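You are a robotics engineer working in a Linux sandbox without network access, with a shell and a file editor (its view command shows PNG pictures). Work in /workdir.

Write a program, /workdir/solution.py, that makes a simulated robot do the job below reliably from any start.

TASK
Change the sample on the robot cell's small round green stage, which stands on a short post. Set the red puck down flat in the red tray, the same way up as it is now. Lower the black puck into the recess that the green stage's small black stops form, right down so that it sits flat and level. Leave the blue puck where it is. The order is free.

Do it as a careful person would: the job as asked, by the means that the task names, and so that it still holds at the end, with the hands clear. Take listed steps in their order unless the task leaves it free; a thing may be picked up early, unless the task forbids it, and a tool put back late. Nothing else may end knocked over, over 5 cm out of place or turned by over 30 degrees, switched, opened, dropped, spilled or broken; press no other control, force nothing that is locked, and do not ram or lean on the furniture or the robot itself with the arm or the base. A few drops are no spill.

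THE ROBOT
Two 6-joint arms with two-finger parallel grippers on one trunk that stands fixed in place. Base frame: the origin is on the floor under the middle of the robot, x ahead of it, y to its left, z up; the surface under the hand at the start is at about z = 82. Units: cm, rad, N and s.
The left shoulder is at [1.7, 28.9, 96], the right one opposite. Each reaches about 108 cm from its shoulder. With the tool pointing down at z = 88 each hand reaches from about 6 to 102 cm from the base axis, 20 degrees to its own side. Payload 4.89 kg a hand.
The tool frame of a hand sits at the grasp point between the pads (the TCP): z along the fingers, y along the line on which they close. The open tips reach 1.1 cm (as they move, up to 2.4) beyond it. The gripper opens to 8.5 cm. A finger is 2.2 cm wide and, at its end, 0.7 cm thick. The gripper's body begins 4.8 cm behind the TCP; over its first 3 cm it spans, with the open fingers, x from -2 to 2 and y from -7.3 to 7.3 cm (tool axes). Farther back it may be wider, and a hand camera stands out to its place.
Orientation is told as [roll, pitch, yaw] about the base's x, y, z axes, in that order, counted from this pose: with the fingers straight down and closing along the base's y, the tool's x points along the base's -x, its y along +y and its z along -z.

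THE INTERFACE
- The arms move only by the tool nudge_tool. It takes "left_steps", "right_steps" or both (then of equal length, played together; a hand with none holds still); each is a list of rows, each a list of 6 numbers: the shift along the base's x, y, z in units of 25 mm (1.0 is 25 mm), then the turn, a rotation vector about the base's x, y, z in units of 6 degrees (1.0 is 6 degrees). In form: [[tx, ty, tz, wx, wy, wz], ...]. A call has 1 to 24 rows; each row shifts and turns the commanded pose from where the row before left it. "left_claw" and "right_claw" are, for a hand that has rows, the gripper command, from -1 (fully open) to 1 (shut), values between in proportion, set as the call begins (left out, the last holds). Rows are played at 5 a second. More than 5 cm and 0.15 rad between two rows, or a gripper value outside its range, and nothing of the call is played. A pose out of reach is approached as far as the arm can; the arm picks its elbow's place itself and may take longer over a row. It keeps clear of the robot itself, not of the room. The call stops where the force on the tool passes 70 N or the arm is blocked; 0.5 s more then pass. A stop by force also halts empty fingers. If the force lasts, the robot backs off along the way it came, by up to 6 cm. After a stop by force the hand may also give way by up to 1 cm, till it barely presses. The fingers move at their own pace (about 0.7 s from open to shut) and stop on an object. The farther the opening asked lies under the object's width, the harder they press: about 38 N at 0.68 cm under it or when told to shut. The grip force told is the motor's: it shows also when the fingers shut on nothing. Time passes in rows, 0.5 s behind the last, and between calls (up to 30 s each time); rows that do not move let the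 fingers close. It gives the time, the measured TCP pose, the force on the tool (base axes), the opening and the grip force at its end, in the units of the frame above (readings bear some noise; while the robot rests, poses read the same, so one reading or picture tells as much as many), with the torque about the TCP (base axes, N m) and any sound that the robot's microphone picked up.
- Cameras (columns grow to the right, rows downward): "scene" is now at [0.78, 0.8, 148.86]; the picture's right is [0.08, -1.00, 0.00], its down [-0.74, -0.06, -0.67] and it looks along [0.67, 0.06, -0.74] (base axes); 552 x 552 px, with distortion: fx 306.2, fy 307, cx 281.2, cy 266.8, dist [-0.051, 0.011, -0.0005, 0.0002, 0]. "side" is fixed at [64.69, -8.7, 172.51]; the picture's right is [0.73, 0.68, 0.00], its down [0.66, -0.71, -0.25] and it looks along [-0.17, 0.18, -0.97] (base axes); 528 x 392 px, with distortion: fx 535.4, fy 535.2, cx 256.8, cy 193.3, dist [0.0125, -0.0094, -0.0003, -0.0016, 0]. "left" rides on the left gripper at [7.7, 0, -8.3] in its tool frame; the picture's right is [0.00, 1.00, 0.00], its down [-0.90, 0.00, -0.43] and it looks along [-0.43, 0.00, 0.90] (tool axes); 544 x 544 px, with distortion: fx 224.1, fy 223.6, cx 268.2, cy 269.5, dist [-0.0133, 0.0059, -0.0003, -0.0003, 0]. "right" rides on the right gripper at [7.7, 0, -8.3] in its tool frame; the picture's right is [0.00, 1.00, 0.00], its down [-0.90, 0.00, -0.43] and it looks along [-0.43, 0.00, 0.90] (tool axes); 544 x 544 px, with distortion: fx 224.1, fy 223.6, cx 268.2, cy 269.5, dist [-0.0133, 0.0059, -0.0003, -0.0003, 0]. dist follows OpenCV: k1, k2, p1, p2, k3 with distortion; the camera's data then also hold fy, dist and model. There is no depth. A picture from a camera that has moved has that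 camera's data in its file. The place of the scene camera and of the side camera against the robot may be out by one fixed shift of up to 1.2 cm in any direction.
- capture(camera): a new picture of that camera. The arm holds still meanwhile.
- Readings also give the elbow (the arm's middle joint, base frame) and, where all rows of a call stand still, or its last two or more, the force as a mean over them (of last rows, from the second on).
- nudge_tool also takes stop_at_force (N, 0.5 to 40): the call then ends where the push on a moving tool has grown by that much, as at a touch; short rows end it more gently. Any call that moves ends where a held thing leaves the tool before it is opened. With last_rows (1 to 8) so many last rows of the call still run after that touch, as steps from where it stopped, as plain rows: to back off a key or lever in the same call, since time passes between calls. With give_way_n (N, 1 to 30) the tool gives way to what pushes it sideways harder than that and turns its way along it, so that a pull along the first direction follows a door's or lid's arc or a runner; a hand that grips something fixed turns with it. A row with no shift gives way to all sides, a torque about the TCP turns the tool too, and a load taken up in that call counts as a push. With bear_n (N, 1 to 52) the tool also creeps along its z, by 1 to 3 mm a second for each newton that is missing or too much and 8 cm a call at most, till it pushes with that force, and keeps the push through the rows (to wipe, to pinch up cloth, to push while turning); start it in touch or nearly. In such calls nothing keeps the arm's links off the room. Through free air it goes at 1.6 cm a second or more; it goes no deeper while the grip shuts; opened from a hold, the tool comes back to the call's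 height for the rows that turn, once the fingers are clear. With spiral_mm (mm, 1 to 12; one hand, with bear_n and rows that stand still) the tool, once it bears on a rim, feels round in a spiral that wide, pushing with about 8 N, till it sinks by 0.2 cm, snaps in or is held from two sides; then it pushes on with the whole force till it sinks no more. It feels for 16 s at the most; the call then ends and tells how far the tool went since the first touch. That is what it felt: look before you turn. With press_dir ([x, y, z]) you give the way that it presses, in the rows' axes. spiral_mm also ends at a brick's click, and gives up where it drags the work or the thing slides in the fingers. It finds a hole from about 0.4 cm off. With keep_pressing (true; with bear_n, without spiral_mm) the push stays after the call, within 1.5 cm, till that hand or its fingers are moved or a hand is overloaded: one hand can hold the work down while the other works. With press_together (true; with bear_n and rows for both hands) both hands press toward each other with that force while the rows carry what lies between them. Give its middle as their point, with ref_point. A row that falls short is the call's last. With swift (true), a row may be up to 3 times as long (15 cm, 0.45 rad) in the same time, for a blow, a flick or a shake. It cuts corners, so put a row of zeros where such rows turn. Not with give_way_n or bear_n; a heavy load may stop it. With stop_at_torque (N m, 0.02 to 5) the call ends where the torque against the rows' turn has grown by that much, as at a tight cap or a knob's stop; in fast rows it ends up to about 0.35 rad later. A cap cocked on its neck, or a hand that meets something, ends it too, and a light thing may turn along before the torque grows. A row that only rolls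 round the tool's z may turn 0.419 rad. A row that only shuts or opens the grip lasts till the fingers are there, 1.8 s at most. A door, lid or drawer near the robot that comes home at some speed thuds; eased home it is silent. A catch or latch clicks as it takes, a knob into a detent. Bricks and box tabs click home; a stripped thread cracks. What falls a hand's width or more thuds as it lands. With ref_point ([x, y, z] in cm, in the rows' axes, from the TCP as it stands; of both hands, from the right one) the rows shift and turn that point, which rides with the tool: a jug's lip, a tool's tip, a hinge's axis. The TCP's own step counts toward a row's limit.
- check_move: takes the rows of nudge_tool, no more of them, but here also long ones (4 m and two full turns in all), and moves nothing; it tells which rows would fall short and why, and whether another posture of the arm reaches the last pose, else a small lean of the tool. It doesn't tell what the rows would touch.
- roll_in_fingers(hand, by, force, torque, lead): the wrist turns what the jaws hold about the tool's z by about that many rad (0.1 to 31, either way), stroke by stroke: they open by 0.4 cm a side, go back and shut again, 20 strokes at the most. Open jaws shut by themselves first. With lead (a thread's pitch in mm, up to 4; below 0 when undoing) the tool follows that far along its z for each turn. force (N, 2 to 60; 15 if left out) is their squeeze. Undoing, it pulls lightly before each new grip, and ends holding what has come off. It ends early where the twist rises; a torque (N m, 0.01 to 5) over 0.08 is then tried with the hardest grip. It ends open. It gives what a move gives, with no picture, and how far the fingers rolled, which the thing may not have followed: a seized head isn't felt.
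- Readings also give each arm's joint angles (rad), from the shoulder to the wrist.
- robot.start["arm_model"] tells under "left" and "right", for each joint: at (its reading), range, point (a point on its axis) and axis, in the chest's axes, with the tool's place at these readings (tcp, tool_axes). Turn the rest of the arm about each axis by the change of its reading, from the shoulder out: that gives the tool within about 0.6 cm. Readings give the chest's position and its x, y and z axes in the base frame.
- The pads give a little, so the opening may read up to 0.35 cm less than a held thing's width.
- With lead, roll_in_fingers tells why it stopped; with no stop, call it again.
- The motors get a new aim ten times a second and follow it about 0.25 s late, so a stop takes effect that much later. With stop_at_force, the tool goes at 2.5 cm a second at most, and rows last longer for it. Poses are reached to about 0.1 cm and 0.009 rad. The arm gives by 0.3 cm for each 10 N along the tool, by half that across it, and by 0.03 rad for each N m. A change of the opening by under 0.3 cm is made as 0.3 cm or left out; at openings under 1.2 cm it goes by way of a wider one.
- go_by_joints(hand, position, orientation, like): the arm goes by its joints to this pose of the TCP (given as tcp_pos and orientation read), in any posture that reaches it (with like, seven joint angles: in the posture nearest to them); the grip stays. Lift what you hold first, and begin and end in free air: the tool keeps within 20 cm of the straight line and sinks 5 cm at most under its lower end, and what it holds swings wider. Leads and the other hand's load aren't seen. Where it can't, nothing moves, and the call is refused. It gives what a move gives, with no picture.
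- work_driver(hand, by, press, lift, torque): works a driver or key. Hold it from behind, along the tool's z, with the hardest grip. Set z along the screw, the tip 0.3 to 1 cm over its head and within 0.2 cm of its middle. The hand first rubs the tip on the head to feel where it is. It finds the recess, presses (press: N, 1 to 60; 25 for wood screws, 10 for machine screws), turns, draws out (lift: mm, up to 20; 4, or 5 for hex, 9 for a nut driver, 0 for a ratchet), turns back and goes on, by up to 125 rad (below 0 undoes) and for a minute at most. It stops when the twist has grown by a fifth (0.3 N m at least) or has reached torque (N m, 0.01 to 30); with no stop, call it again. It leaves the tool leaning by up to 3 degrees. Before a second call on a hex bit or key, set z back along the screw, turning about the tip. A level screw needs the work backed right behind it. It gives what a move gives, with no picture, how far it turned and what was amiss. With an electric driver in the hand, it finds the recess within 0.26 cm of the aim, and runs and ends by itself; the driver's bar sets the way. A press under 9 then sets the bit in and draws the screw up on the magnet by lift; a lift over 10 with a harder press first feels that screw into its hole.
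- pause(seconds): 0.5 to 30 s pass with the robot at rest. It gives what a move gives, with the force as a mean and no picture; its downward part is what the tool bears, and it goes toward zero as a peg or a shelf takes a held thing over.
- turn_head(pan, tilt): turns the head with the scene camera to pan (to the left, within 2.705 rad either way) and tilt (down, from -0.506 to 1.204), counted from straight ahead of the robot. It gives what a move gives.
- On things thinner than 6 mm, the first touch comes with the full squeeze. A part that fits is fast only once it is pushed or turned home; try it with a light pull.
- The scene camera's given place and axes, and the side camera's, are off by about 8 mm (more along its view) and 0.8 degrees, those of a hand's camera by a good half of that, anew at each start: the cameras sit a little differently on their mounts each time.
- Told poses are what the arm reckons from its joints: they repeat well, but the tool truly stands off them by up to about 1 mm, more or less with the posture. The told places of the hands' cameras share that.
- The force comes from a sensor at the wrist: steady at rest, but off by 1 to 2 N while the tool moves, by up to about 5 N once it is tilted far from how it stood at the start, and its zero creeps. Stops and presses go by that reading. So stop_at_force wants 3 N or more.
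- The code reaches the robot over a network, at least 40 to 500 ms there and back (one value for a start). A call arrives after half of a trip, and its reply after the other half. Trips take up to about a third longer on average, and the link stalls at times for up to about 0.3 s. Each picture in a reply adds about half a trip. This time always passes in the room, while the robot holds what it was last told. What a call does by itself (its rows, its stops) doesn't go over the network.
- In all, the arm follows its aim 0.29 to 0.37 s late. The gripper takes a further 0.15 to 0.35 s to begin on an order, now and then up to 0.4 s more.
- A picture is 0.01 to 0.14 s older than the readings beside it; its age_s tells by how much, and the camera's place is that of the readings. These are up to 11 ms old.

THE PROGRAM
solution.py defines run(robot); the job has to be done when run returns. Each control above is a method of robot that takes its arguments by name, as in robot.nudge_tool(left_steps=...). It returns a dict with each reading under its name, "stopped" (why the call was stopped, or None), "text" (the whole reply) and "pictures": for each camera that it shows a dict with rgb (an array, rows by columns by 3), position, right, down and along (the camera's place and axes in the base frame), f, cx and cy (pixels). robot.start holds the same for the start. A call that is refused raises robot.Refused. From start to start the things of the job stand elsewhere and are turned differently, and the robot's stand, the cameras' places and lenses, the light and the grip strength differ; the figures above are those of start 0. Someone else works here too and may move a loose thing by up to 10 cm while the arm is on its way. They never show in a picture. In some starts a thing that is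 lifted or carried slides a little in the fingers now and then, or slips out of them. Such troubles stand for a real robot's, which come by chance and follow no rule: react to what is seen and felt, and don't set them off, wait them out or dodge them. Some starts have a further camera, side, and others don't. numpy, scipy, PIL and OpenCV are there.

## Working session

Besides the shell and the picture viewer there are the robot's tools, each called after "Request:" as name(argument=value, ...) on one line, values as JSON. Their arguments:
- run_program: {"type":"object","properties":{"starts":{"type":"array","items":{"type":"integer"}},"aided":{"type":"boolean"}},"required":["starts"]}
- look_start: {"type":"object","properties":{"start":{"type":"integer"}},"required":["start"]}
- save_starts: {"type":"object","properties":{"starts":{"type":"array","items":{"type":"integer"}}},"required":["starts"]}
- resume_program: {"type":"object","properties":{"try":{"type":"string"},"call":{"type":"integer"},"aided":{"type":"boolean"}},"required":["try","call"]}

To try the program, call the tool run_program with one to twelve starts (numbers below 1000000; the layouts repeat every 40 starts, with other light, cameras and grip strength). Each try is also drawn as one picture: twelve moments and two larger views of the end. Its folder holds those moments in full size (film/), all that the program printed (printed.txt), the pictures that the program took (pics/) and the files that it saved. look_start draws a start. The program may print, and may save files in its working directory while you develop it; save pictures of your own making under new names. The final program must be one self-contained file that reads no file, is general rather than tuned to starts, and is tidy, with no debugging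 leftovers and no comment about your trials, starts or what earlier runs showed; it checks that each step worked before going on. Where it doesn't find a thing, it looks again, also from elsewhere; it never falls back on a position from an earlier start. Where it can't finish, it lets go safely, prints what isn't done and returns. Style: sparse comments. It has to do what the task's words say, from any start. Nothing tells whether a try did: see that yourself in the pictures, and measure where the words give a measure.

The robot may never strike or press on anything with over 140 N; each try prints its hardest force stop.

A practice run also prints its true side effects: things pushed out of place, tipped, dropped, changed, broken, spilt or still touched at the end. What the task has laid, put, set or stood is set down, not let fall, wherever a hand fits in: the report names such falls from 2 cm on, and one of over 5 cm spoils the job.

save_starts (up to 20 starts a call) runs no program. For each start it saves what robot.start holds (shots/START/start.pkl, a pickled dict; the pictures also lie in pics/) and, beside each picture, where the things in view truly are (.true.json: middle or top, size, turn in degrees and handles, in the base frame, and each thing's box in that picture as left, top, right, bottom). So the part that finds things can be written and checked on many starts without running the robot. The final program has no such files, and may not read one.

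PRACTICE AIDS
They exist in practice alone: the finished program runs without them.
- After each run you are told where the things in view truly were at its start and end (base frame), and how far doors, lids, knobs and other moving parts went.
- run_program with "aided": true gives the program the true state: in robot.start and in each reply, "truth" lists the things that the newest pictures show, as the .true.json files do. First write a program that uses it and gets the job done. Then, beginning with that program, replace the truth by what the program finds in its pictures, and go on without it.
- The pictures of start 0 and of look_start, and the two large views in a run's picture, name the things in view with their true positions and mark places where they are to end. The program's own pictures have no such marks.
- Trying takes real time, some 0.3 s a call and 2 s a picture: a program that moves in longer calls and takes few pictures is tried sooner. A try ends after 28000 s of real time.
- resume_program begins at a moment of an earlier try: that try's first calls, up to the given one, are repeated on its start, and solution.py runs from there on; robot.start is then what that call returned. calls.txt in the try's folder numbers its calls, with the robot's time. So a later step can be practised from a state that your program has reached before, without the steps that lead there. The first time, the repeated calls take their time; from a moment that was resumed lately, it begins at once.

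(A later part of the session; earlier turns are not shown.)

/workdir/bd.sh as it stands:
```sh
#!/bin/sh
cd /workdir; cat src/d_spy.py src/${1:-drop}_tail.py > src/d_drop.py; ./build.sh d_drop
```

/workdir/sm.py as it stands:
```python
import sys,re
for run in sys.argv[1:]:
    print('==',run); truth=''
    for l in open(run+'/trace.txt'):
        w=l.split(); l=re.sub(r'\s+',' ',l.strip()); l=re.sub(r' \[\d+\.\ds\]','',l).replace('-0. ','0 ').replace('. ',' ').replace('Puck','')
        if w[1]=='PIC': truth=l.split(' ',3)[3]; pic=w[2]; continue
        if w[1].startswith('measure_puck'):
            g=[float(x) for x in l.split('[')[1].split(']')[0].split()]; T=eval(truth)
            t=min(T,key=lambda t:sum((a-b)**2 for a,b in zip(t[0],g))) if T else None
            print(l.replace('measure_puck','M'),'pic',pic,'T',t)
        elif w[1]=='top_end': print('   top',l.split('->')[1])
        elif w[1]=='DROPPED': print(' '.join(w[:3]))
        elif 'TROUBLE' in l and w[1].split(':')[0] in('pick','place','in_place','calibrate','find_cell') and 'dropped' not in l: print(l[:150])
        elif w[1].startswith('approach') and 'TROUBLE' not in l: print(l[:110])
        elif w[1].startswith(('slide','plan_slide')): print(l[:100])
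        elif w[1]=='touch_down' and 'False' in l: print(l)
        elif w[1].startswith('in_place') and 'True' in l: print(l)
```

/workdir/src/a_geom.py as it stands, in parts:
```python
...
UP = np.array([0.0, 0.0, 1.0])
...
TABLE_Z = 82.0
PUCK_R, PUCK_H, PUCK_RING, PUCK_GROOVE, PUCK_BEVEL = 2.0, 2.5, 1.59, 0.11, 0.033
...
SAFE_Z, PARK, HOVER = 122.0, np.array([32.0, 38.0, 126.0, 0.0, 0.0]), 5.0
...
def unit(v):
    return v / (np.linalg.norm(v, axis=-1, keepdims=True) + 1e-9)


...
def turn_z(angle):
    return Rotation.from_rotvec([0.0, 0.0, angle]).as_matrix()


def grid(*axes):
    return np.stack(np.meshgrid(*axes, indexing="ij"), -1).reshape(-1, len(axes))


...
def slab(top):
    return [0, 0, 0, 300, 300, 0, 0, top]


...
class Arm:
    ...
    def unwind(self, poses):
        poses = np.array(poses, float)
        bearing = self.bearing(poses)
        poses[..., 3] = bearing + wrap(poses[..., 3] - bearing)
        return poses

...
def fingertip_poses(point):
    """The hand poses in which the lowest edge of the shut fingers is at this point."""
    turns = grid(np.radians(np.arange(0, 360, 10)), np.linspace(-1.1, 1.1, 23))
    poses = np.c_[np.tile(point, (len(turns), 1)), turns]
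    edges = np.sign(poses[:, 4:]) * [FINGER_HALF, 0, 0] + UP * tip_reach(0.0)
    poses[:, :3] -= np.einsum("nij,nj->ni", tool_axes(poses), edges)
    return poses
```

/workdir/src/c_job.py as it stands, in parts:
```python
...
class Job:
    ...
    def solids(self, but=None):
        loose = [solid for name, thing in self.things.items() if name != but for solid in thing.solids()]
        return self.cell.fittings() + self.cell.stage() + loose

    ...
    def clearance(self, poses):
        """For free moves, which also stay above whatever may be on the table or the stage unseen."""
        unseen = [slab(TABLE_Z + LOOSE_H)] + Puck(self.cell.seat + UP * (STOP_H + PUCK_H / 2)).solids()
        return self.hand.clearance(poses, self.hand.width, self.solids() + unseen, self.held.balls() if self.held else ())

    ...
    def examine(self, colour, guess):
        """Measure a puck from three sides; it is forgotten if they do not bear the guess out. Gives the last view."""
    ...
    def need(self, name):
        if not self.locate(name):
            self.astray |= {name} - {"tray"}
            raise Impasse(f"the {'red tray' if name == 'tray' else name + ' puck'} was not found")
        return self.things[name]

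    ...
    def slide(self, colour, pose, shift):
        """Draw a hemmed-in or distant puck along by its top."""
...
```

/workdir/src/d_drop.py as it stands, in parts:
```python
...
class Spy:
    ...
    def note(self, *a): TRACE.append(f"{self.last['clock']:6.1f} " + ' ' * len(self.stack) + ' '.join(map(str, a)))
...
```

Request:
run_program(starts=[231,201,202,203,204,205,206,207,208,209,210,211], aided=true)

```text
start 231: the program ran to its end; ended at 169 s after 58 calls; force stops 0; side effects: none; picture: runs/026_start231/film.png
truly, at the start (base frame, cm): round workpiece middle [75.9, 13.4, 91.2], turned -1.0 degrees; reject tray top [69.7, -1.4, 82.4], turned 89.0 degrees; round workpiece middle [91.7, -10.0, 83.2], turned 60.0 degrees; first cell pick-up nest top [75.9, 13.4, 90.0], turned -1.0 degrees; reject tray middle [69.7, -1.4, 83.2], turned 89.0 degrees
truly, at the end (base frame, cm): round workpiece middle [69.6, -1.3, 83.6], turned -50.0 degrees; reject tray top [69.7, -1.4, 82.4], turned 89.0 degrees; round workpiece middle [101.3, -8.2, 83.2], turned 59.0 degrees; first cell pick-up nest top [75.9, 13.4, 90.0], turned -1.0 degrees
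truly, parts that move: first robot wrist turns from -100 (shut) to 30 (open) degrees: 0 at the start, 0 to 0 on the way, 0 at the end; first robot turret turns from -70 (shut) to 70 (open) degrees: 0 at the start, 0 to 0 on the way, 0 at the end; first cell master button slides from 0 (shut) to 4 (open) mm: -0 at the start, -0 to -0 on the way, -0 at the end; first cell teach button slides from 0 (shut) to 4 (open) mm: -0 at the start, -0 to -0 on the way, -0 at the end; first cell emergency stop slides from 0 (shut) to 10 (open) mm: 0 at the start, 0 to 0 on the way, 0 at the end; first cell motors button slides from 0 (shut) to 4 (open) mm: -0 at the start, -0 to -0 on the way, -0 at the end; first robot cell hand turntable turns from 0 (shut) to 360 (open) degrees: 0 at the start, 0 to 0 on the way, 0 at the end; first cell start button slides from 0 (shut) to 4 (open) mm: -0 at the start, -0 to -0 on the way, -0 at the end
Starting over with the black puck: no hand can get at the black puck.
Starting over with the black puck: no hand can get at the black puck.
Starting over with the black puck: no hand can get at the black puck.
Starting over with the black puck: no hand can get at the black puck.
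The red puck sits flat in the red tray.
Not done: the black puck is not in the recess of the stage.

start 201: the program ran to its end; ended at 236 s after 111 calls; force stops 0; side effects: none; picture: runs/026_start201/film.png
truly, at the start (base frame, cm): round workpiece middle [73.2, 0.4, 91.2], turned 1.0 degrees; reject tray top [67.5, -14.5, 82.4], turned 91.0 degrees; round workpiece middle [83.9, -7.0, 83.2], turned 112.0 degrees; first cell pick-up nest top [73.2, 0.4, 90.0], turned 1.0 degrees; reject tray middle [67.5, -14.5, 83.2], turned 91.0 degrees; first cell motors button middle [36.1, 14.5, 76.5], slid to -0.0 (shut 0.0, open 0.4); first cell teach button middle [36.2, 9.0, 76.5], slid to -0.0 (shut 0.0, open 0.4); first robot wrist middle [84.1, 22.2, 143.0], turned to 0.0 degrees (shut -100.0, open 30.0); round workpiece middle [83.0, -15.8, 83.2], turned 26.0 degrees; first cell jog plus button middle [28.0, 19.9, 76.5], slid to -0.0 (shut 0.0, open 0.4)
truly, at the end (base frame, cm): round workpiece middle [67.3, -14.6, 83.6], turned -39.0 degrees; reject tray top [67.5, -14.5, 82.4], turned 91.0 degrees; round workpiece middle [73.3, 0.4, 91.2], turned 119.0 degrees; first cell pick-up nest top [73.2, 0.4, 90.0], turned 1.0 degrees
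truly, parts that move: first cell motors button slides from 0 (shut) to 4 (open) mm: -0 at the start, -0 to -0 on the way, -0 at the end; first cell teach button slides from 0 (shut) to 4 (open) mm: -0 at the start, -0 to -0 on the way, -0 at the end; first robot wrist turns from -100 (shut) to 30 (open) degrees: 0 at the start, 0 to 0 on the way, 0 at the end; first cell jog plus button slides from 0 (shut) to 4 (open) mm: -0 at the start, -0 to -0 on the way, -0 at the end; first robot turret turns from -70 (shut) to 70 (open) degrees: 0 at the start, 0 to 0 on the way, 0 at the end; first cell master button slides from 0 (shut) to 4 (open) mm: -0 at the start, -0 to -0 on the way, -0 at the end; first cell emergency stop slides from 0 (shut) to 10 (open) mm: 0 at the start, 0 to 0 on the way, 0 at the end; first cell start button slides from 0 (shut) to 4 (open) mm: -0 at the start, -0 to -0 on the way, -0 at the end
Starting over with the black puck: the left hand did not arrive: stopped in row 7 (left hand): the held thing left the tool.
The red puck sits flat in the red tray.
The black puck sits flat in the recess of the stage.

start 202: the program ran to its end; ended at 159 s after 75 calls; force stops 0; side effects: none; picture: runs/026_start202/film.png
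truly, at the start (base frame, cm): round workpiece middle [72.3, 16.2, 91.2], turned 3.0 degrees; reject tray top [67.2, 1.0, 82.4], turned 93.0 degrees; round workpiece middle [87.7, -6.6, 83.2], turned 177.0 degrees; first cell pick-up nest top [72.3, 16.2, 90.0], turned 3.0 degrees; reject tray middle [67.2, 1.0, 83.2], turned 93.0 degrees; round workpiece middle [82.8, 0.3, 83.2], turned 28.0 degrees
truly, at the end (base frame, cm): round workpiece middle [67.0, 1.0, 83.6], turned -37.0 degrees; reject tray top [67.2, 1.0, 82.4], turned 93.0 degrees; round workpiece middle [72.3, 16.1, 91.2], turned 176.0 degrees; first cell pick-up nest top [72.3, 16.2, 90.0], turned 3.0 degrees
truly, parts that move: first robot wrist turns from -100 (shut) to 30 (open) degrees: 0 at the start, 0 to 0 on the way, 0 at the end; first robot turret turns from -70 (shut) to 70 (open) degrees: 0 at the start, 0 to 0 on the way, 0 at the end; first cell master button slides from 0 (shut) to 4 (open) mm: -0 at the start, -0 to -0 on the way, -0 at the end; first cell teach button slides from 0 (shut) to 4 (open) mm: -0 at the start, -0 to -0 on the way, -0 at the end; first cell emergency stop slides from 0 (shut) to 10 (open) mm: 0 at the start, 0 to 0 on the way, 0 at the end; first cell motors button slides from 0 (shut) to 4 (open) mm: -0 at the start, -0 to -0 on the way, -0 at the end
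The red puck sits flat in the red tray.
The black puck sits flat in the recess of the stage.

start 203: the program ran to its end; ended at 153 s after 77 calls; force stops 0; side effects: none; picture: runs/026_start203/film.png
truly, at the start (base frame, cm): round workpiece middle [74.7, 7.0, 91.2], turned 4.0 degrees; reject tray top [69.8, -8.2, 82.4], turned 94.0 degrees; round workpiece middle [81.3, -16.7, 83.2], turned 126.0 degrees; first cell pick-up nest top [74.7, 7.0, 90.0], turned 4.0 degrees; reject tray middle [69.8, -8.2, 83.2], turned 94.0 degrees; first cell motors button middle [37.0, 19.2, 76.5], slid to -0.0 (shut 0.0, open 0.4); first cell teach button middle [37.3, 13.7, 76.5], slid to -0.0 (shut 0.0, open 0.4); first cell master button middle [40.1, 5.6, 76.5], slid to -0.0 (shut 0.0, open 0.4); first cell emergency stop middle [33.8, 5.2, 78.8], slid to 0.0 (shut 0.0, open 1.0); first robot wrist middle [84.6, 29.3, 143.0], turned to 0.0 degrees (shut -100.0, open 30.0); first cell home button middle [29.0, 18.7, 76.5], slid to -0.0 (shut 0.0, open 0.4); first cell start button middle [29.3, 13.2, 76.5], slid to -0.0 (shut 0.0, open 0.4)
truly, at the end (base frame, cm): round workpiece middle [69.7, -8.1, 83.6], turned -36.0 degrees; reject tray top [69.8, -8.2, 82.4], turned 94.0 degrees; round workpiece middle [74.8, 7.0, 91.2], turned 127.0 degrees; first cell pick-up nest top [74.7, 7.0, 90.0], turned 4.0 degrees
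truly, parts that move: first cell motors button slides from 0 (shut) to 4 (open) mm: -0 at the start, -0 to -0 on the way, -0 at the end; first cell teach button slides from 0 (shut) to 4 (open) mm: -0 at the start, -0 to -0 on the way, -0 at the end; first cell master button slides from 0 (shut) to 4 (open) mm: -0 at the start, -0 to -0 on the way, -0 at the end; first cell emergency stop slides from 0 (shut) to 10 (open) mm: 0 at the start, 0 to 0 on the way, 0 at the end; first robot wrist turns from -100 (shut) to 30 (open) degrees: 0 at the start, 0 to 0 on the way, 0 at the end; first cell home button slides from 0 (shut) to 4 (open) mm: -0 at the start, -0 to -0 on the way, -0 at the end; first cell start button slides from 0 (shut) to 4 (open) mm: -0 at the start, -0 to -0 on the way, -0 at the end; first robot turret turns from -70 (shut) to 70 (open) degrees: 0 at the start, 0 to 0 on the way, 0 at the end
The red puck sits flat in the red tray.
The black puck sits flat in the recess of the stage.

start 204: the program ran to its end; ended at 150 s after 79 calls; force stops 0; side effects: none; picture: runs/026_start204/film.png
truly, at the start (base frame, cm): round workpiece middle [73.6, 3.1, 91.2], turned 5.0 degrees; reject tray top [69.0, -12.3, 82.4], turned 95.0 degrees; round workpiece middle [85.4, -4.6, 83.2], turned 72.0 degrees; first cell pick-up nest top [73.6, 3.1, 90.0], turned 5.0 degrees; reject tray middle [69.0, -12.3, 83.2], turned 95.0 degrees; first robot wrist middle [83.0, 25.5, 143.0], turned to 0.0 degrees (shut -100.0, open 30.0); first cell motors button middle [35.6, 14.5, 76.5], slid to -0.0 (shut 0.0, open 0.4); first cell teach button middle [36.1, 9.0, 76.5], slid to -0.0 (shut 0.0, open 0.4); first cell master button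 middle [39.1, 0.9, 76.5], slid to -0.0 (shut 0.0, open 0.4); first cell emergency stop middle [32.8, 0.4, 78.8], slid to 0.0 (shut 0.0, open 1.0)
truly, at the end (base frame, cm): round workpiece middle [68.7, -12.3, 83.6], turned -26.0 degrees; reject tray top [69.0, -12.3, 82.4], turned 95.0 degrees; round workpiece middle [73.7, 3.2, 91.2], turned 72.0 degrees; first cell pick-up nest top [73.6, 3.1, 90.0], turned 5.0 degrees
truly, parts that move: first robot wrist turns from -100 (shut) to 30 (open) degrees: 0 at the start, 0 to 0 on the way, 0 at the end; first cell motors button slides from 0 (shut) to 4 (open) mm: -0 at the start, -0 to -0 on the way, -0 at the end; first cell teach button slides from 0 (shut) to 4 (open) mm: -0 at the start, -0 to -0 on the way, -0 at the end; first cell master button slides from 0 (shut) to 4 (open) mm: -0 at the start, -0 to -0 on the way, -0 at the end; first cell emergency stop slides from 0 (shut) to 10 (open) mm: 0 at the start, 0 to 0 on the way, 0 at the end; first robot turret turns from -70 (shut) to 70 (open) degrees: 0 at the start, 0 to 0 on the way, 0 at the end; first cell start button slides from 0 (shut) to 4 (open) mm: -0 at the start, -0 to -0 on the way, -0 at the end; first cell jog plus button slides from 0 (shut) to 4 (open) mm: -0 at the start, -0 to -0 on the way, -0 at the end
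The red puck sits flat in the red tray.
The black puck sits flat in the recess of the stage.

start 205: the program ran to its end; ended at 156 s after 80 calls; force stops 0; side effects: none; picture: runs/026_start205/film.png
truly, at the start (base frame, cm): round workpiece middle [72.3, 6.0, 91.2], turned 4.0 degrees; reject tray top [67.4, -9.3, 82.4], turned 94.0 degrees; round workpiece middle [84.5, -1.7, 83.2], turned -61.0 degrees; first cell pick-up nest top [72.3, 6.0, 90.0], turned 4.0 degrees; reject tray middle [67.4, -9.3, 83.2], turned 94.0 degrees; first cell motors button middle [34.5, 18.0, 76.5], slid to -0.0 (shut 0.0, open 0.4); first cell teach button middle [34.8, 12.5, 76.5], slid to -0.0 (shut 0.0, open 0.4); first cell master button middle [37.7, 4.4, 76.5], slid to -0.0 (shut 0.0, open 0.4); first cell jog plus button middle [26.1, 22.9, 76.5], slid to -0.0 (shut 0.0, open 0.4); first cell jog minus button middle [25.7, 27.9, 76.5], slid to -0.0 (shut 0.0, open 0.4); first cell home button middle [26.5, 17.4, 76.5], slid to -0.0 (shut 0.0, open 0.4); first cell emergency stop middle [31.4, 3.9, 78.8], slid to 0.0 (shut 0.0, open 1.0); first cell axis switch middle [24.8, 34.8, 77.1], turned to 0.0 degrees (shut 0.0, open 120.0); first cell start button middle [26.9, 11.9, 76.5], slid to -0.0 (shut 0.0, open 0.4)
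truly, at the end (base frame, cm): round workpiece middle [67.2, -9.4, 83.6], turned -36.0 degrees; reject tray top [67.4, -9.3, 82.4], turned 94.0 degrees; round workpiece middle [72.2, 6.0, 91.2], turned -62.0 degrees; first cell pick-up nest top [72.3, 6.0, 90.0], turned 4.0 degrees
truly, parts that move: first cell motors button slides from 0 (shut) to 4 (open) mm: -0 at the start, -0 to -0 on the way, -0 at the end; first cell teach button slides from 0 (shut) to 4 (open) mm: -0 at the start, -0 to -0 on the way, -0 at the end; first cell master button slides from 0 (shut) to 4 (open) mm: -0 at the start, -0 to -0 on the way, -0 at the end; first cell jog plus button slides from 0 (shut) to 4 (open) mm: -0 at the start, -0 to -0 on the way, -0 at the end; first cell jog minus button slides from 0 (shut) to 4 (open) mm: -0 at the start, -0 to -0 on the way, -0 at the end; first cell home button slides from 0 (shut) to 4 (open) mm: -0 at the start, -0 to -0 on the way, -0 at the end; first cell emergency stop slides from 0 (shut) to 10 (open) mm: 0 at the start, 0 to 0 on the way, 0 at the end; first cell axis switch turns from 0 (shut) to 120 (open) degrees: 0 at the start, 0 to 0 on the way, 0 at the end
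The red puck sits flat in the red tray.
The black puck sits flat in the recess of the stage.

start 206: the program ran to its end; ended at 189 s after 102 calls; force stops 0; side effects: none; picture: runs/026_start206/film.png
truly, at the start (base frame, cm): round workpiece middle [73.7, -8.4, 91.2], turned -5.0 degrees; reject tray top [66.7, -22.8, 82.4], turned 85.0 degrees; round workpiece middle [76.2, -16.3, 83.2], turned -24.0 degrees; first cell pick-up nest top [73.7, -8.4, 90.0], turned -5.0 degrees; reject tray middle [66.7, -22.8, 83.2], turned 85.0 degrees
truly, at the end (base frame, cm): round workpiece middle [66.4, -22.8, 83.6], turned -33.0 degrees; reject tray top [66.5, -22.8, 82.4], turned 87.0 degrees; round workpiece middle [73.6, -8.6, 91.2], turned -60.0 degrees; first cell pick-up nest top [73.7, -8.4, 90.0], turned -5.0 degrees
truly, parts that move: first robot wrist turns from -100 (shut) to 30 (open) degrees: 0 at the start, 0 to 0 on the way, 0 at the end; first robot turret turns from -70 (shut) to 70 (open) degrees: 0 at the start, 0 to 0 on the way, 0 at the end; first cell master button slides from 0 (shut) to 4 (open) mm: -0 at the start, -0 to -0 on the way, -0 at the end; first cell teach button slides from 0 (shut) to 4 (open) mm: -0 at the start, -0 to -0 on the way, -0 at the end; first cell emergency stop slides from 0 (shut) to 10 (open) mm: 0 at the start, 0 to 0 on the way, 0 at the end; first cell motors button slides from 0 (shut) to 4 (open) mm: -0 at the start, -0 to -0 on the way, -0 at the end; first cell start button slides from 0 (shut) to 4 (open) mm: -0 at the start, -0 to -0 on the way, -0 at the end; first cell jog plus button slides from 0 (shut) to 4 (open) mm: -0 at the start, -0 to -0 on the way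, -0 at the end
Starting over with the black puck: the left hand did not arrive: stopped in row 5 (left hand): the held thing left the tool.
The red puck sits flat in the red tray.
The black puck sits flat in the recess of the stage.

start 207: the program ran to its end; ended at 145 s after 79 calls; force stops 0; side effects: none; picture: runs/026_start207/film.png
truly, at the start (base frame, cm): round workpiece middle [72.3, 1.2, 91.2], turned -3.0 degrees; reject tray top [65.8, -13.4, 82.4], turned 87.0 degrees; round workpiece middle [80.8, -23.3, 83.2], turned -169.0 degrees; first cell pick-up nest top [72.3, 1.2, 90.0], turned -3.0 degrees; reject tray middle [65.8, -13.4, 83.2], turned 87.0 degrees
truly, at the end (base frame, cm): round workpiece middle [65.6, -13.5, 83.6], turned -43.0 degrees; reject tray top [65.8, -13.4, 82.4], turned 87.0 degrees; round workpiece middle [72.3, 1.3, 91.2], turned -169.0 degrees; first cell pick-up nest top [72.3, 1.2, 90.0], turned -3.0 degrees
truly, parts that move: first robot wrist turns from -100 (shut) to 30 (open) degrees: 0 at the start, 0 to 0 on the way, 0 at the end; first robot turret turns from -70 (shut) to 70 (open) degrees: 0 at the start, 0 to 0 on the way, 0 at the end; first cell master button slides from 0 (shut) to 4 (open) mm: -0 at the start, -0 to -0 on the way, -0 at the end; first cell teach button slides from 0 (shut) to 4 (open) mm: -0 at the start, -0 to -0 on the way, -0 at the end; first cell emergency stop slides from 0 (shut) to 10 (open) mm: 0 at the start, 0 to 0 on the way, 0 at the end; first cell motors button slides from 0 (shut) to 4 (open) mm: -0 at the start, -0 to -0 on the way, -0 at the end; first cell start button slides from 0 (shut) to 4 (open) mm: -0 at the start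, -0 to -0 on the way, -0 at the end; first cell jog plus button slides from 0 (shut) to 4 (open) mm: -0 at the start, -0 to -0 on the way, -0 at the end
The red puck sits flat in the red tray.
The black puck sits flat in the recess of the stage.

start 208: the program ran to its end; ended at 174 s after 87 calls; force stops 0; side effects: none; picture: runs/026_start208/film.png
truly, at the start (base frame, cm): round workpiece middle [85.5, 4.6, 91.2], turned -46.0 degrees; reject tray top [70.7, -1.6, 82.4], turned 44.0 degrees; round workpiece middle [82.8, -6.7, 83.2], turned 145.0 degrees; first cell pick-up nest top [85.5, 4.6, 90.0], turned -46.0 degrees; first cell emergency stop middle [57.5, 34.4, 78.8], slid to 0.0 (shut 0.0, open 1.0); reject tray middle [70.7, -1.6, 83.2], turned 44.0 degrees; first cell master button middle [61.9, 29.9, 76.5], slid to -0.0 (shut 0.0, open 0.4); round workpiece middle [80.5, -13.7, 83.2], turned -21.0 degrees; first cell teach button middle [66.3, 37.4, 76.5], slid to -0.0 (shut 0.0, open 0.4); first cell start button middle [60.7, 43.1, 76.5], slid to -0.0 (shut 0.0, open 0.4)
truly, at the end (base frame, cm): round workpiece middle [70.7, -1.4, 83.6], turned 23.0 degrees; reject tray top [70.7, -1.6, 82.4], turned 44.0 degrees; round workpiece middle [85.5, 4.5, 91.2], turned 145.0 degrees; first cell pick-up nest top [85.5, 4.6, 90.0], turned -46.0 degrees
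truly, parts that move: first cell emergency stop slides from 0 (shut) to 10 (open) mm: 0 at the start, 0 to 0 on the way, 0 at the end; first cell master button slides from 0 (shut) to 4 (open) mm: -0 at the start, -0 to -0 on the way, -0 at the end; first cell teach button slides from 0 (shut) to 4 (open) mm: -0 at the start, -0 to -0 on the way, -0 at the end; first cell start button slides from 0 (shut) to 4 (open) mm: -0 at the start, -0 to -0 on the way, -0 at the end; first robot wrist turns from -100 (shut) to 30 (open) degrees: 0 at the start, 0 to 0 on the way, 0 at the end; first cell motors button slides from 0 (shut) to 4 (open) mm: -0 at the start, -0 to -0 on the way, -0 at the end; first robot turret turns from -70 (shut) to 70 (open) degrees: 0 at the start, 0 to 0 on the way, 0 at the end; first cell home button slides from 0 (shut) to 4 (open) mm: -0 at the start, -0 to -0 on the way, -0 at the end
The red puck sits flat in the red tray.
The black puck sits flat in the recess of the stage.

start 209: the program ran to its end; ended at 150 s after 78 calls; force stops 0; side effects: none; picture: runs/026_start209/film.png
truly, at the start (base frame, cm): round workpiece middle [72.5, -11.7, 91.2], turned -5.0 degrees; reject tray top [65.4, -26.0, 82.4], turned 85.0 degrees; round workpiece middle [74.5, -21.6, 83.2], turned -11.0 degrees; first cell pick-up nest top [72.5, -11.7, 90.0], turned -5.0 degrees; reject tray middle [65.4, -26.0, 83.2], turned 85.0 degrees; first cell motors button middle [36.9, 5.9, 76.5], slid to -0.0 (shut 0.0, open 0.4); first cell teach button middle [36.5, 0.4, 76.5], slid to -0.0 (shut 0.0, open 0.4)
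truly, at the end (base frame, cm): round workpiece middle [65.3, -26.0, 83.6], turned 65.0 degrees; reject tray top [65.4, -26.0, 82.4], turned 85.0 degrees; round workpiece middle [72.3, -11.6, 91.2], turned -10.0 degrees; first cell pick-up nest top [72.5, -11.7, 90.0], turned -5.0 degrees
truly, parts that move: first cell motors button slides from 0 (shut) to 4 (open) mm: -0 at the start, -0 to -0 on the way, -0 at the end; first cell teach button slides from 0 (shut) to 4 (open) mm: -0 at the start, -0 to -0 on the way, -0 at the end; first robot wrist turns from -100 (shut) to 30 (open) degrees: 0 at the start, 0 to 0 on the way, 0 at the end; first robot turret turns from -70 (shut) to 70 (open) degrees: 0 at the start, 0 to 0 on the way, 0 at the end; first cell master button slides from 0 (shut) to 4 (open) mm: -0 at the start, -0 to -0 on the way, -0 at the end; first cell emergency stop slides from 0 (shut) to 10 (open) mm: 0 at the start, 0 to 0 on the way, 0 at the end; first cell jog minus button slides from 0 (shut) to 4 (open) mm: -0 at the start, -0 to -0 on the way, -0 at the end; first cell jog plus button slides from 0 (shut) to 4 (open) mm: -0 at the start, -0 to -0 on the way, -0 at the end
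The red puck sits flat in the red tray.
The black puck sits flat in the recess of the stage.

start 210: the program ran to its end; ended at 148 s after 79 calls; force stops 0; side effects: none; picture: runs/026_start210/film.png
truly, at the start (base frame, cm): round workpiece middle [71.4, 3.1, 91.2], turned 4.0 degrees; reject tray top [66.5, -12.2, 82.4], turned 94.0 degrees; round workpiece middle [75.5, -9.4, 83.2], turned -71.0 degrees; first cell pick-up nest top [71.4, 3.1, 90.0], turned 4.0 degrees; reject tray middle [66.5, -12.2, 83.2], turned 94.0 degrees; first robot wrist middle [81.2, 25.4, 143.0], turned to 0.0 degrees (shut -100.0, open 30.0); first cell motors button middle [33.6, 15.1, 76.5], slid to -0.0 (shut 0.0, open 0.4); first cell teach button middle [34.0, 9.6, 76.5], slid to -0.0 (shut 0.0, open 0.4); first cell master button middle [36.8, 1.5, 76.5], slid to -0.0 (shut 0.0, open 0.4)
truly, at the end (base frame, cm): round workpiece middle [66.3, -12.2, 83.6], turned -26.0 degrees; reject tray top [66.5, -12.2, 82.4], turned 94.0 degrees; round workpiece middle [71.3, 3.0, 91.2], turned -70.0 degrees; first cell pick-up nest top [71.4, 3.1, 90.0], turned 4.0 degrees
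truly, parts that move: first robot wrist turns from -100 (shut) to 30 (open) degrees: 0 at the start, 0 to 0 on the way, 0 at the end; first cell motors button slides from 0 (shut) to 4 (open) mm: -0 at the start, -0 to -0 on the way, -0 at the end; first cell teach button slides from 0 (shut) to 4 (open) mm: -0 at the start, -0 to -0 on the way, -0 at the end; first cell master button slides from 0 (shut) to 4 (open) mm: -0 at the start, -0 to -0 on the way, -0 at the end; first robot turret turns from -70 (shut) to 70 (open) degrees: 0 at the start, 0 to 0 on the way, 0 at the end; first cell emergency stop slides from 0 (shut) to 10 (open) mm: 0 at the start, 0 to 0 on the way, 0 at the end; first cell start button slides from 0 (shut) to 4 (open) mm: -0 at the start, -0 to -0 on the way, -0 at the end
The red puck sits flat in the red tray.
The black puck sits flat in the recess of the stage.

start 211: the program ran to its end; ended at 309 s after 142 calls; force stops 0; side effects: none; picture: runs/026_start211/film.png
truly, at the start (base frame, cm): round workpiece middle [78.4, -1.5, 91.2], turned 6.0 degrees; reject tray top [74.2, -16.9, 82.4], turned 96.0 degrees; round workpiece middle [83.5, -7.9, 83.2], turned -92.0 degrees; first cell pick-up nest top [78.4, -1.5, 90.0], turned 6.0 degrees; first cell motors button middle [40.1, 8.9, 76.5], slid to -0.0 (shut 0.0, open 0.4); first cell teach button middle [40.7, 3.4, 76.5], slid to -0.0 (shut 0.0, open 0.4); first cell jog minus button middle [31.0, 18.4, 76.5], slid to -0.0 (shut 0.0, open 0.4); first cell jog plus button middle [31.5, 13.4, 76.5], slid to -0.0 (shut 0.0, open 0.4); first cell axis switch middle [29.7, 25.3, 77.1], turned to 0.0 degrees (shut 0.0, open 120.0); first cell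 home button middle [32.1, 8.0, 76.5], slid to -0.0 (shut 0.0, open 0.4)
truly, at the end (base frame, cm): round workpiece middle [74.5, -16.9, 83.6], turned 71.0 degrees; reject tray top [74.2, -16.9, 82.4], turned 96.0 degrees; round workpiece middle [78.4, -1.4, 91.2], turned -142.0 degrees; first cell pick-up nest top [78.4, -1.5, 90.0], turned 6.0 degrees
truly, parts that move: first cell motors button slides from 0 (shut) to 4 (open) mm: -0 at the start, -0 to -0 on the way, -0 at the end; first cell teach button slides from 0 (shut) to 4 (open) mm: -0 at the start, -0 to -0 on the way, -0 at the end; first cell jog minus button slides from 0 (shut) to 4 (open) mm: -0 at the start, -0 to -0 on the way, -0 at the end; first cell jog plus button slides from 0 (shut) to 4 (open) mm: -0 at the start, -0 to -0 on the way, -0 at the end; first cell axis switch turns from 0 (shut) to 120 (open) degrees: 0 at the start, 0 to 0 on the way, 0 at the end; first cell home button slides from 0 (shut) to 4 (open) mm: -0 at the start, -0 to -0 on the way, -0 at the end; first robot wrist turns from -100 (shut) to 30 (open) degrees: 0 at the start, 0 to 0 on the way, 0 at the end; first robot turret turns from -70 (shut) to 70 (open) degrees: 0 at the start, 0 to 0 on the way, 0 at the end
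Starting over with the black puck: the left hand did not arrive: stopped in row 4 (left hand): the held thing left the tool.
Starting over with the black puck: the left hand did not arrive: stopped in row 11 (left hand): the held thing left the tool.
The red puck sits flat in the red tray.
The black puck sits flat in the recess of the stage.
```

```bash
cd /workdir; python sm.py runs/026_start201 runs/026_start206 runs/026_start211 | grep -v "top  \[0 0 1" | cut -c1-150; for r in runs/026*; do echo -n "$(basename $r):$(grep -c 'anything_moved.* True' $r/trace.txt) "; done; cat > src/far_tail.py <<'E'
_approach = Job.approach
ONCE = [1]
def approach(self, colour):
    if colour == 'black' and ONCE:
        ONCE.pop()
        self.examine(colour, self.need(colour)); puck = self.need(colour); hand = self.hand; solids = self.solids(colour)
        for X in np.arange(25, 15, -0.5):
            shift = (self.cell.foot + turn_z(self.cell.yaw) @ [X, -21.8, 1.25]) - puck.centre
            poses = hand.unwind(fingertip_poses(puck.centre + UP * PUCK_H / 2 - unit(shift) * 0.1))
            steps = [np.r_[shift * share + UP * by, 0, 0] for share, by in grid([0, 0.5, 1], [0, HOVER])]
            room = np.min([hand.clearance(poses + step, 0.0, solids + [slab(TABLE_Z)], (), 6.0) for step in steps], 0)
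            if room.max() > 0: break
        SPY.note('DROPPED', X)
        self.slide(colour, poses[room.argmax()], np.r_[shift, 0, 0])
    return _approach(self, colour)
Job.approach = approach
E
./bd.sh far
```

```text
== runs/026_start201
30.9 approach:red -> ([73.29 0.38 93.14 -2.27 0 ], ([0 0 1.89],[0 0 -1.]))
68.2 M:red -> (([ 67.39 -14.57 83.65],[0 0 1.]), 0.60) pic 11 T ([67.3, -14.6, 83.6], 0)
68.2 in_place:red -> True
71.9 approach:black -> ([83.68 -7.07 85.29 0.35 0.17], ([0.1 0 2.06],[-0.17 0 -0.98]))
79.7 pick:black TROUBLE the left hand did not arrive: stopped in row 7 (left hand): the held thing left the tool
117.1 M:black -> (([83.42 -6.44 84 ],[0.12 0.99 0 ]), 0.06) pic 19 T ([78.8, -8.3, 83.2], 0)
148.5 M:black -> (([78.88 -8.26 83.25],[0 0 1.]), 0.49) pic 24 T ([78.8, -8.3, 83.2], 0)
156.2 approach:black -> ([78.88 -8.23 85.14 0 0 ], ([0 0 1.89],[0 0 -1.]))
195.0 M:black -> (([73.3 0.41 91.25],[0 0 1.]), 0.45) pic 31 T ([73.3, 0.4, 91.2], 0)
195.0 in_place:black -> True
212.5 M:red -> (([ 67.4 -14.58 83.65],[0 0 1.]), 0.66) pic 34 T ([67.3, -14.6, 83.6], 0)
212.5 in_place:red -> True
224.7 M:black -> (([73.26 0.37 91.25],[0 0 1.]), 0.34) pic 37 T ([73.3, 0.4, 91.2], 0)
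224.7 in_place:black -> True
== runs/026_start206
24.9 approach:red -> ([73.69 -8.44 93.14 -2.44 0 ], ([0 0 1.89],[0 0 -1.]))
61.2 M:red -> (([ 66.59 -22.81 83.65],[0 0 1.]), 0.56) pic 11 T ([66.6, -22.8, 83.6], 0)
61.2 in_place:red -> True
64.2 approach:black -> ([ 76.11 -16.05 85.3 -0.7 0.17], ([0.1 0 2.06],[-0.17 0 -0.98]))
74.3 place TROUBLE the left hand did not arrive: stopped in row 5 (left hand): the held thing left the tool
102.8 M:black -> (([ 75.04 -18.01 83.25],[0 0 1.]), 0.49) pic 17 T ([75.0, -18.1, 83.2], 0)
110.7 approach:black -> ([ 74.66 -18.13 85.38 0.35 0.35], ([0.25 0 2.17],[-0.34 0 -0.94]))
127.9 touch_down -> False
148.6 M:black -> (([73.58 -8.64 91.25],[0 0 1.]), 0.34) pic 26 T ([73.6, -8.6, 91.2], 0)
148.6 in_place:black -> True
165.9 M:red -> (([ 66.49 -22.81 83.65],[0 0 1.]), 0.60) pic 29 T ([66.4, -22.8, 83.6], 0)
165.9 in_place:red -> True
177.7 M:black -> (([73.57 -8.61 91.25],[0 0 1.]), 0.41) pic 32 T ([73.6, -8.6, 91.2], 0)
177.7 in_place:black -> True
== runs/026_start211
36.3 approach:red -> ([78.34 -1.22 93.3 -1.05 0.17], ([0.1 0 2.06],[-0.17 0 -0.98]))
73.3 M:red -> (([ 74.52 -16.93 83.65],[0 0 1.]), 0.67) pic 13 T ([74.5, -16.9, 83.6], 0)
73.3 in_place:red -> True
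77.3 approach:black -> ([83.53 -7.62 85.3 -1.4 0.17], ([0.1 0 2.06],[-0.17 0 -0.98]))
87.7 place TROUBLE the left hand did not arrive: stopped in row 4 (left hand): the held thing left the tool
116.3 M:black -> (([84.2 -9.35 83.25],[0 0 1.]), 0.49) pic 19 T ([84.2, -9.4, 83.2], 0)
122.4 approach:black -> ([83.93 -9.24 85.29 -0.35 0.17], ([0.1 0 2.06],[-0.17 0 -0.98]))
130.9 pick:black TROUBLE the left hand did not arrive: stopped in row 11 (left hand): the held thing left the tool
181.5 M:black -> (([84.29 -9.11 83.25],[0 0 1.]), 0.57) pic 28 T ([84.3, -9.1, 83.2], 0)
192.4 approach:black -> ([84.19 -8.96 85.29 2.09 -0.17], ([-0.1 0 2.06],[ 0.17 0 -0.98]))
230.1 M:black -> (([78.41 -1.39 91.25],[0 0 1.]), 0.38) pic 35 T ([78.4, -1.4, 91.2], 0)
230.1 in_place:black -> True
248.2 M:red -> (([ 74.52 -16.94 83.65],[0 0 1.]), 0.63) pic 38 T ([74.5, -16.9, 83.6], 0)
248.2 in_place:red -> True
265.3 M:black -> (([78.41 -1.4 91.25],[0 0 1.]), 0.40) pic 41 T ([78.4, -1.4, 91.2], 0)
297.3 M:black -> (([78.38 -1.36 91.25],[0 0 1.]), 0.47) pic 46 T ([78.4, -1.4, 91.2], 0)
297.3 in_place:black -> True
026_start201:0 026_start202:0 026_start203:0 026_start204:0 026_start205:1 026_start206:0 026_start207:1 026_start208:0 026_start209:0 026_start210:0 026_start211:0 026_start231:1 1480 solution.py
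```

Request:
run_program(starts=[71,79,68], aided=true)

```text
start 71: the program ran to its end; ended at 244 s after 125 calls; force stops 0; side effects: none; picture: runs/027_start71/film.png
truly, at the start (base frame, cm): round workpiece middle [75.9, 13.4, 91.2], turned -1.0 degrees; reject tray top [69.7, -1.4, 82.4], turned 89.0 degrees; round workpiece middle [91.7, -10.0, 83.2], turned 60.0 degrees; first cell pick-up nest top [75.9, 13.4, 90.0], turned -1.0 degrees; reject tray middle [69.7, -1.4, 83.2], turned 89.0 degrees
truly, at the end (base frame, cm): round workpiece middle [69.6, -1.6, 83.6], turned -50.0 degrees; reject tray top [69.7, -1.4, 82.4], turned 89.0 degrees; round workpiece middle [75.8, 13.3, 91.2], turned 61.0 degrees; first cell pick-up nest top [75.9, 13.4, 90.0], turned -1.0 degrees
truly, parts that move: first robot turret turns from -70 (shut) to 70 (open) degrees: 0 at the start, 0 to 0 on the way, 0 at the end; first cell master button slides from 0 (shut) to 4 (open) mm: -0 at the start, -0 to -0 on the way, -0 at the end; first cell teach button slides from 0 (shut) to 4 (open) mm: -0 at the start, -0 to -0 on the way, -0 at the end; first cell emergency stop slides from 0 (shut) to 10 (open) mm: 0 at the start, 0 to 0 on the way, 0 at the end; first cell motors button slides from 0 (shut) to 4 (open) mm: -0 at the start, -0 to -0 on the way, -0 at the end; first robot cell hand turntable turns from 0 (shut) to 360 (open) degrees: 0 at the start, 0 to 0 on the way, 0 at the end; first cell home button slides from 0 (shut) to 4 (open) mm: -0 at the start, -0 to -0 on the way, -0 at the end; first cell start button slides from 0 (shut) to 4 (open) mm: -0 at the start, -0 to -0 on the way, -0 at the end
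The red puck sits flat in the red tray.
The black puck sits flat in the recess of the stage.

start 79: the program ran to its end; ended at 287 s after 132 calls; force stops 0; side effects: none; picture: runs/027_start79/film.png
truly, at the start (base frame, cm): round workpiece middle [71.5, 4.4, 91.2], turned 4.0 degrees; reject tray top [66.6, -10.8, 82.4], turned 94.0 degrees; round workpiece middle [87.7, -18.2, 83.2], turned 128.0 degrees; first cell pick-up nest top [71.5, 4.4, 90.0], turned 4.0 degrees; reject tray middle [66.6, -10.8, 83.2], turned 94.0 degrees; first robot wrist middle [81.4, 26.7, 143.0], turned to 0.0 degrees (shut -100.0, open 30.0); first cell teach button middle [34.1, 11.1, 76.5], slid to -0.0 (shut 0.0, open 0.4); first cell master button middle [37.0, 3.0, 76.5], slid to -0.0 (shut 0.0, open 0.4); first cell motors button middle [33.8, 16.6, 76.5], slid to -0.0 (shut 0.0, open 0.4); first cell emergency stop middle [30.7, 2.6, 78.8], slid to 0.0 (shut 0.0, open 1.0)
truly, at the end (base frame, cm): round workpiece middle [66.5, -10.8, 83.6], turned -27.0 degrees; reject tray top [66.6, -10.8, 82.4], turned 94.0 degrees; round workpiece middle [71.6, 4.4, 91.2], turned 126.0 degrees; first cell pick-up nest top [71.5, 4.4, 90.0], turned 4.0 degrees
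truly, parts that move: first robot wrist turns from -100 (shut) to 30 (open) degrees: 0 at the start, 0 to 0 on the way, 0 at the end; first cell teach button slides from 0 (shut) to 4 (open) mm: -0 at the start, -0 to -0 on the way, -0 at the end; first cell master button slides from 0 (shut) to 4 (open) mm: -0 at the start, -0 to -0 on the way, -0 at the end; first cell motors button slides from 0 (shut) to 4 (open) mm: -0 at the start, -0 to -0 on the way, -0 at the end; first cell emergency stop slides from 0 (shut) to 10 (open) mm: 0 at the start, 0 to 0 on the way, 0 at the end; first robot turret turns from -70 (shut) to 70 (open) degrees: 0 at the start, 0 to 0 on the way, 0 at the end; first cell start button slides from 0 (shut) to 4 (open) mm: -0 at the start, -0 to -0 on the way, -0 at the end; first robot cell hand turntable turns from 0 (shut) to 360 (open) degrees: 0 at the start, 0 to 0 on the way, 0 at the end
The red puck sits flat in the red tray.
The black puck sits flat in the recess of the stage.

start 68: the program ran to its end; ended at 190 s after 98 calls; force stops 0; side effects: none; picture: runs/027_start68/film.png
truly, at the start (base frame, cm): round workpiece middle [71.2, 5.1, 91.2], turned 2.0 degrees; reject tray top [65.8, -10.0, 82.4], turned 92.0 degrees; round workpiece middle [85.2, -17.7, 83.2], turned -138.0 degrees; first cell pick-up nest top [71.2, 5.1, 90.0], turned 2.0 degrees; reject tray middle [65.8, -10.0, 83.2], turned 92.0 degrees; first robot wrist middle [81.7, 27.0, 143.0], turned to 0.0 degrees (shut -100.0, open 30.0); round workpiece middle [81.3, -11.0, 83.2], turned 27.0 degrees
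truly, at the end (base frame, cm): round workpiece middle [65.6, -10.0, 83.6], turned -38.0 degrees; reject tray top [65.8, -10.0, 82.4], turned 92.0 degrees; round workpiece middle [71.1, 5.1, 91.2], turned -138.0 degrees; first cell pick-up nest top [71.2, 5.1, 90.0], turned 2.0 degrees
truly, parts that move: first robot wrist turns from -100 (shut) to 30 (open) degrees: 0 at the start, 0 to 0 on the way, 0 at the end; first robot turret turns from -70 (shut) to 70 (open) degrees: 0 at the start, 0 to 0 on the way, 0 at the end; first cell master button slides from 0 (shut) to 4 (open) mm: -0 at the start, -0 to -0 on the way, -0 at the end; first cell teach button slides from 0 (shut) to 4 (open) mm: -0 at the start, -0 to -0 on the way, -0 at the end; first cell emergency stop slides from 0 (shut) to 10 (open) mm: 0 at the start, 0 to 0 on the way, 0 at the end; first cell motors button slides from 0 (shut) to 4 (open) mm: -0 at the start, -0 to -0 on the way, -0 at the end; first cell start button slides from 0 (shut) to 4 (open) mm: -0 at the start, -0 to -0 on the way, -0 at the end; first robot cell hand turntable turns from 0 (shut) to 360 (open) degrees: 0 at the start, 0 to 0 on the way, 0 at the end
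The red puck sits flat in the red tray.
The black puck sits flat in the recess of the stage.
```

```bash
cd /workdir && python sm.py runs/027* | grep -v -E "top  \[0 0 1|red|91.25|in_place" | cut -c1-150; grep -E "^ *(26[5-9]|27[0-9]|28[0-9])\.[0-9] " runs/026_start211/trace.txt | grep -v nudge | cut -c1-150 | head -14;  grep -E "^ *(12[2-9]|13[0-4])\.[0-9] " runs/026_start206/trace.txt | cut -c1-170 | head -24
```

```text
== runs/027_start68
77.1 M:black -> (([ 85.31 -17.69 83.25],[0 0 1.]), 0.42) pic 14 T ([85.2, -17.7, 83.2], 0)
77.1 DROPPED 23.5
97.9 M:black -> (([ 95.49 -15.57 83.25],[0 0 1.]), 0.03) pic 18 T ([85.2, -17.7, 83.2], 0)
97.9 slide:black -> None
111.2 approach:black -> ([ 85 -17.11 85.39 -1.05 0.52], ([0.42 0 2.22],[-0.5 0 -0.87]))
== runs/027_start71
82.5 M:black -> (([91.8 -9.99 83.25],[0 0 1.]), 0.36) pic 14 T ([91.7, -10.0, 83.2], 0)
82.5 DROPPED 24.0
105.0 M:black -> (([100.17 -7.92 83.25],[0 0 1.]), 0.06) pic 18 T ([91.7, -10.0, 83.2], 0)
105.0 slide:black -> None
116.5 M:black -> (([ 91.82 -10.02 83.25],[0 0 1.]), 0.41) pic 22 T ([91.7, -10.0, 83.2], 0)
121.3 approach:black -> ([91.5 -9.4 85.39 -1.05 0.52], ([0.42 0 2.22],[-0.5 0 -0.87]))
198.6 approach:black -> ([75.9 13.43 93.14 0.35 0 ], ([0 0 1.89],[0 0 -1.]))
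== runs/027_start79
107.2 M:black -> (([ 88.48 -17.55 83.5 ],[-0.05 -0.7 0.71]), 0.14) pic 19 T ([82.2, -11.4, 83.2], 0)
112.8 DROPPED 22.0
158.4 M:black -> (([ 94.88 -15.65 83.25],[0 0 1.]), 0.26) pic 24 T ([94.9, -15.8, 83.2], 0)
158.4 slide:black -> None
158.4 plan_slide:black -> ([ 93.41 -14.96 86.97 -0.52 0.8 ], [-6.62 2.28 0 0 0 ])
194.6 M:black -> (([ 88.97 -13.08 83.25],[0 0 1.]), 0.07) pic 28 T ([91.0, -14.4, 83.2], 0)
194.6 slide:black -> None
212.4 approach:black -> ([ 90.09 -14.41 85.32 0 0.7 ], ([0.6 0 2.2],[-0.64 0 -0.77]))
 265.3   PIC 41 [([74.5, -16.9, 83.6], 0), ([78.4, -1.4, 91.2], 0), ([89.8, -16.7, 83.2], 0)]
 265.3    fit_puck:black -> (Puck([78.41 -1.4  91.25],[0. 0. 1.]), 0.40) [0.0s]
 265.3   measure_puck:black -> (Puck([78.41 -1.4  91.25],[0. 0. 1.]), 0.40) [3.7s]
 265.3   top_end -> [0. 0. 1.] [0.0s]
 265.3    fit_puck:blue -> (Puck([ 90.11 -16.8   83.25],[0. 0. 1.]), 0.56) [0.0s]
 265.3    fit_puck:black -> (Puck([78.39 -0.93 91.25],[0. 0. 1.]), 0.19) [0.0s]
 271.3    PIC 42 [([74.5, -16.9, 83.6], 0), ([78.4, -1.4, 91.2], 0), ([89.8, -16.7, 83.2], 0)]
 278.6    PIC 43 [([74.5, -16.9, 83.6], 0), ([78.4, -1.4, 91.2], 0), ([89.8, -16.7, 83.2], 0)]
 278.6    search:black -> (Puck([78.41 -1.36 91.25],[0. 0. 1.]), 0.25) [4.2s]
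 284.7    PIC 44 [([74.5, -16.9, 83.6], 0), ([78.4, -1.4, 91.2], 0), ([89.8, -16.7, 83.2], 0)]
 289.2    PIC 45 [([74.5, -16.9, 83.6], 0), ([78.4, -1.4, 91.2], 0), ([89.8, -16.7, 83.2], 0)]
 124.5    . nudge l [73.27, -8.55, 94.79] [-0.002, -0.323, 0.347] 3.96 26.8 [-0.5, -0.2, -1.4] 
 124.5    PIC 20 [([66.4, -22.8, 83.6], 0), ([73.5, -8.6, 92.6], 1), ([82.0, -25.5, 83.2], 0)]
 124.5    fit_held -> (Puck([ 0.09 -0.    2.45],[-0.3  -0.   -0.95]), 0.46) [0.3s]
 125.8    . nudge l [73.12, -8.7, 94.67] [0.005, -0.304, 0.354] 3.96 26.5 [0.2, 0.5, -1.4] 
 127.9    . nudge l [73.13, -8.69, 94.0] [-0.002, -0.298, 0.354] 3.96 27.5 [1.1, 0.7, -0.3] ["stopped in row 8 (left hand): the force on the tool changed by as much as wa
 127.9    PIC 21 [([66.4, -22.8, 83.6], 0), ([73.4, -8.7, 91.8], 3), ([82.0, -25.5, 83.2], 0)]
 127.9    fit_held -> (Puck([ 0.09 -0.    2.5 ],[-0.31 -0.   -0.95]), 0.45) [0.3s]
 127.9   touch_down -> False [0.7s]
 129.5    . nudge l [73.09, -8.7, 94.95] [0.003, -0.314, 0.344] 3.96 26.6 [0.1, -0.1, -1.1] 
 129.5    PIC 22 [([66.4, -22.8, 83.6], 0), ([73.3, -8.7, 92.7], 2), ([82.0, -25.5, 83.2], 0)]
 129.5    fit_held -> (Puck([0.29 0.   2.21],[-0.39 -0.   -0.92]), 0.42) [0.3s]
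 131.1    . nudge l [73.15, -8.69, 94.39] [0.0, -0.405, 0.346] 3.96 27.3 [0.4, 0.0, -1.3] 
 133.7    . nudge l [73.19, -8.67, 93.53] [0.0, -0.393, 0.355] 3.96 26.8 [0.4, 0.1, 0.0] ["stopped in row 10 (left hand): the force on the tool changed by as much as was 
 133.7    PIC 23 [([66.4, -22.8, 83.6], 0), ([73.6, -8.6, 91.3], 3), ([82.0, -25.5, 83.2], 0)]
 133.7    fit_held -> (Puck([0.29 0.   2.24],[-0.38 -0.   -0.92]), 0.41) [0.3s]
 133.7   touch_down -> True [0.7s]
```

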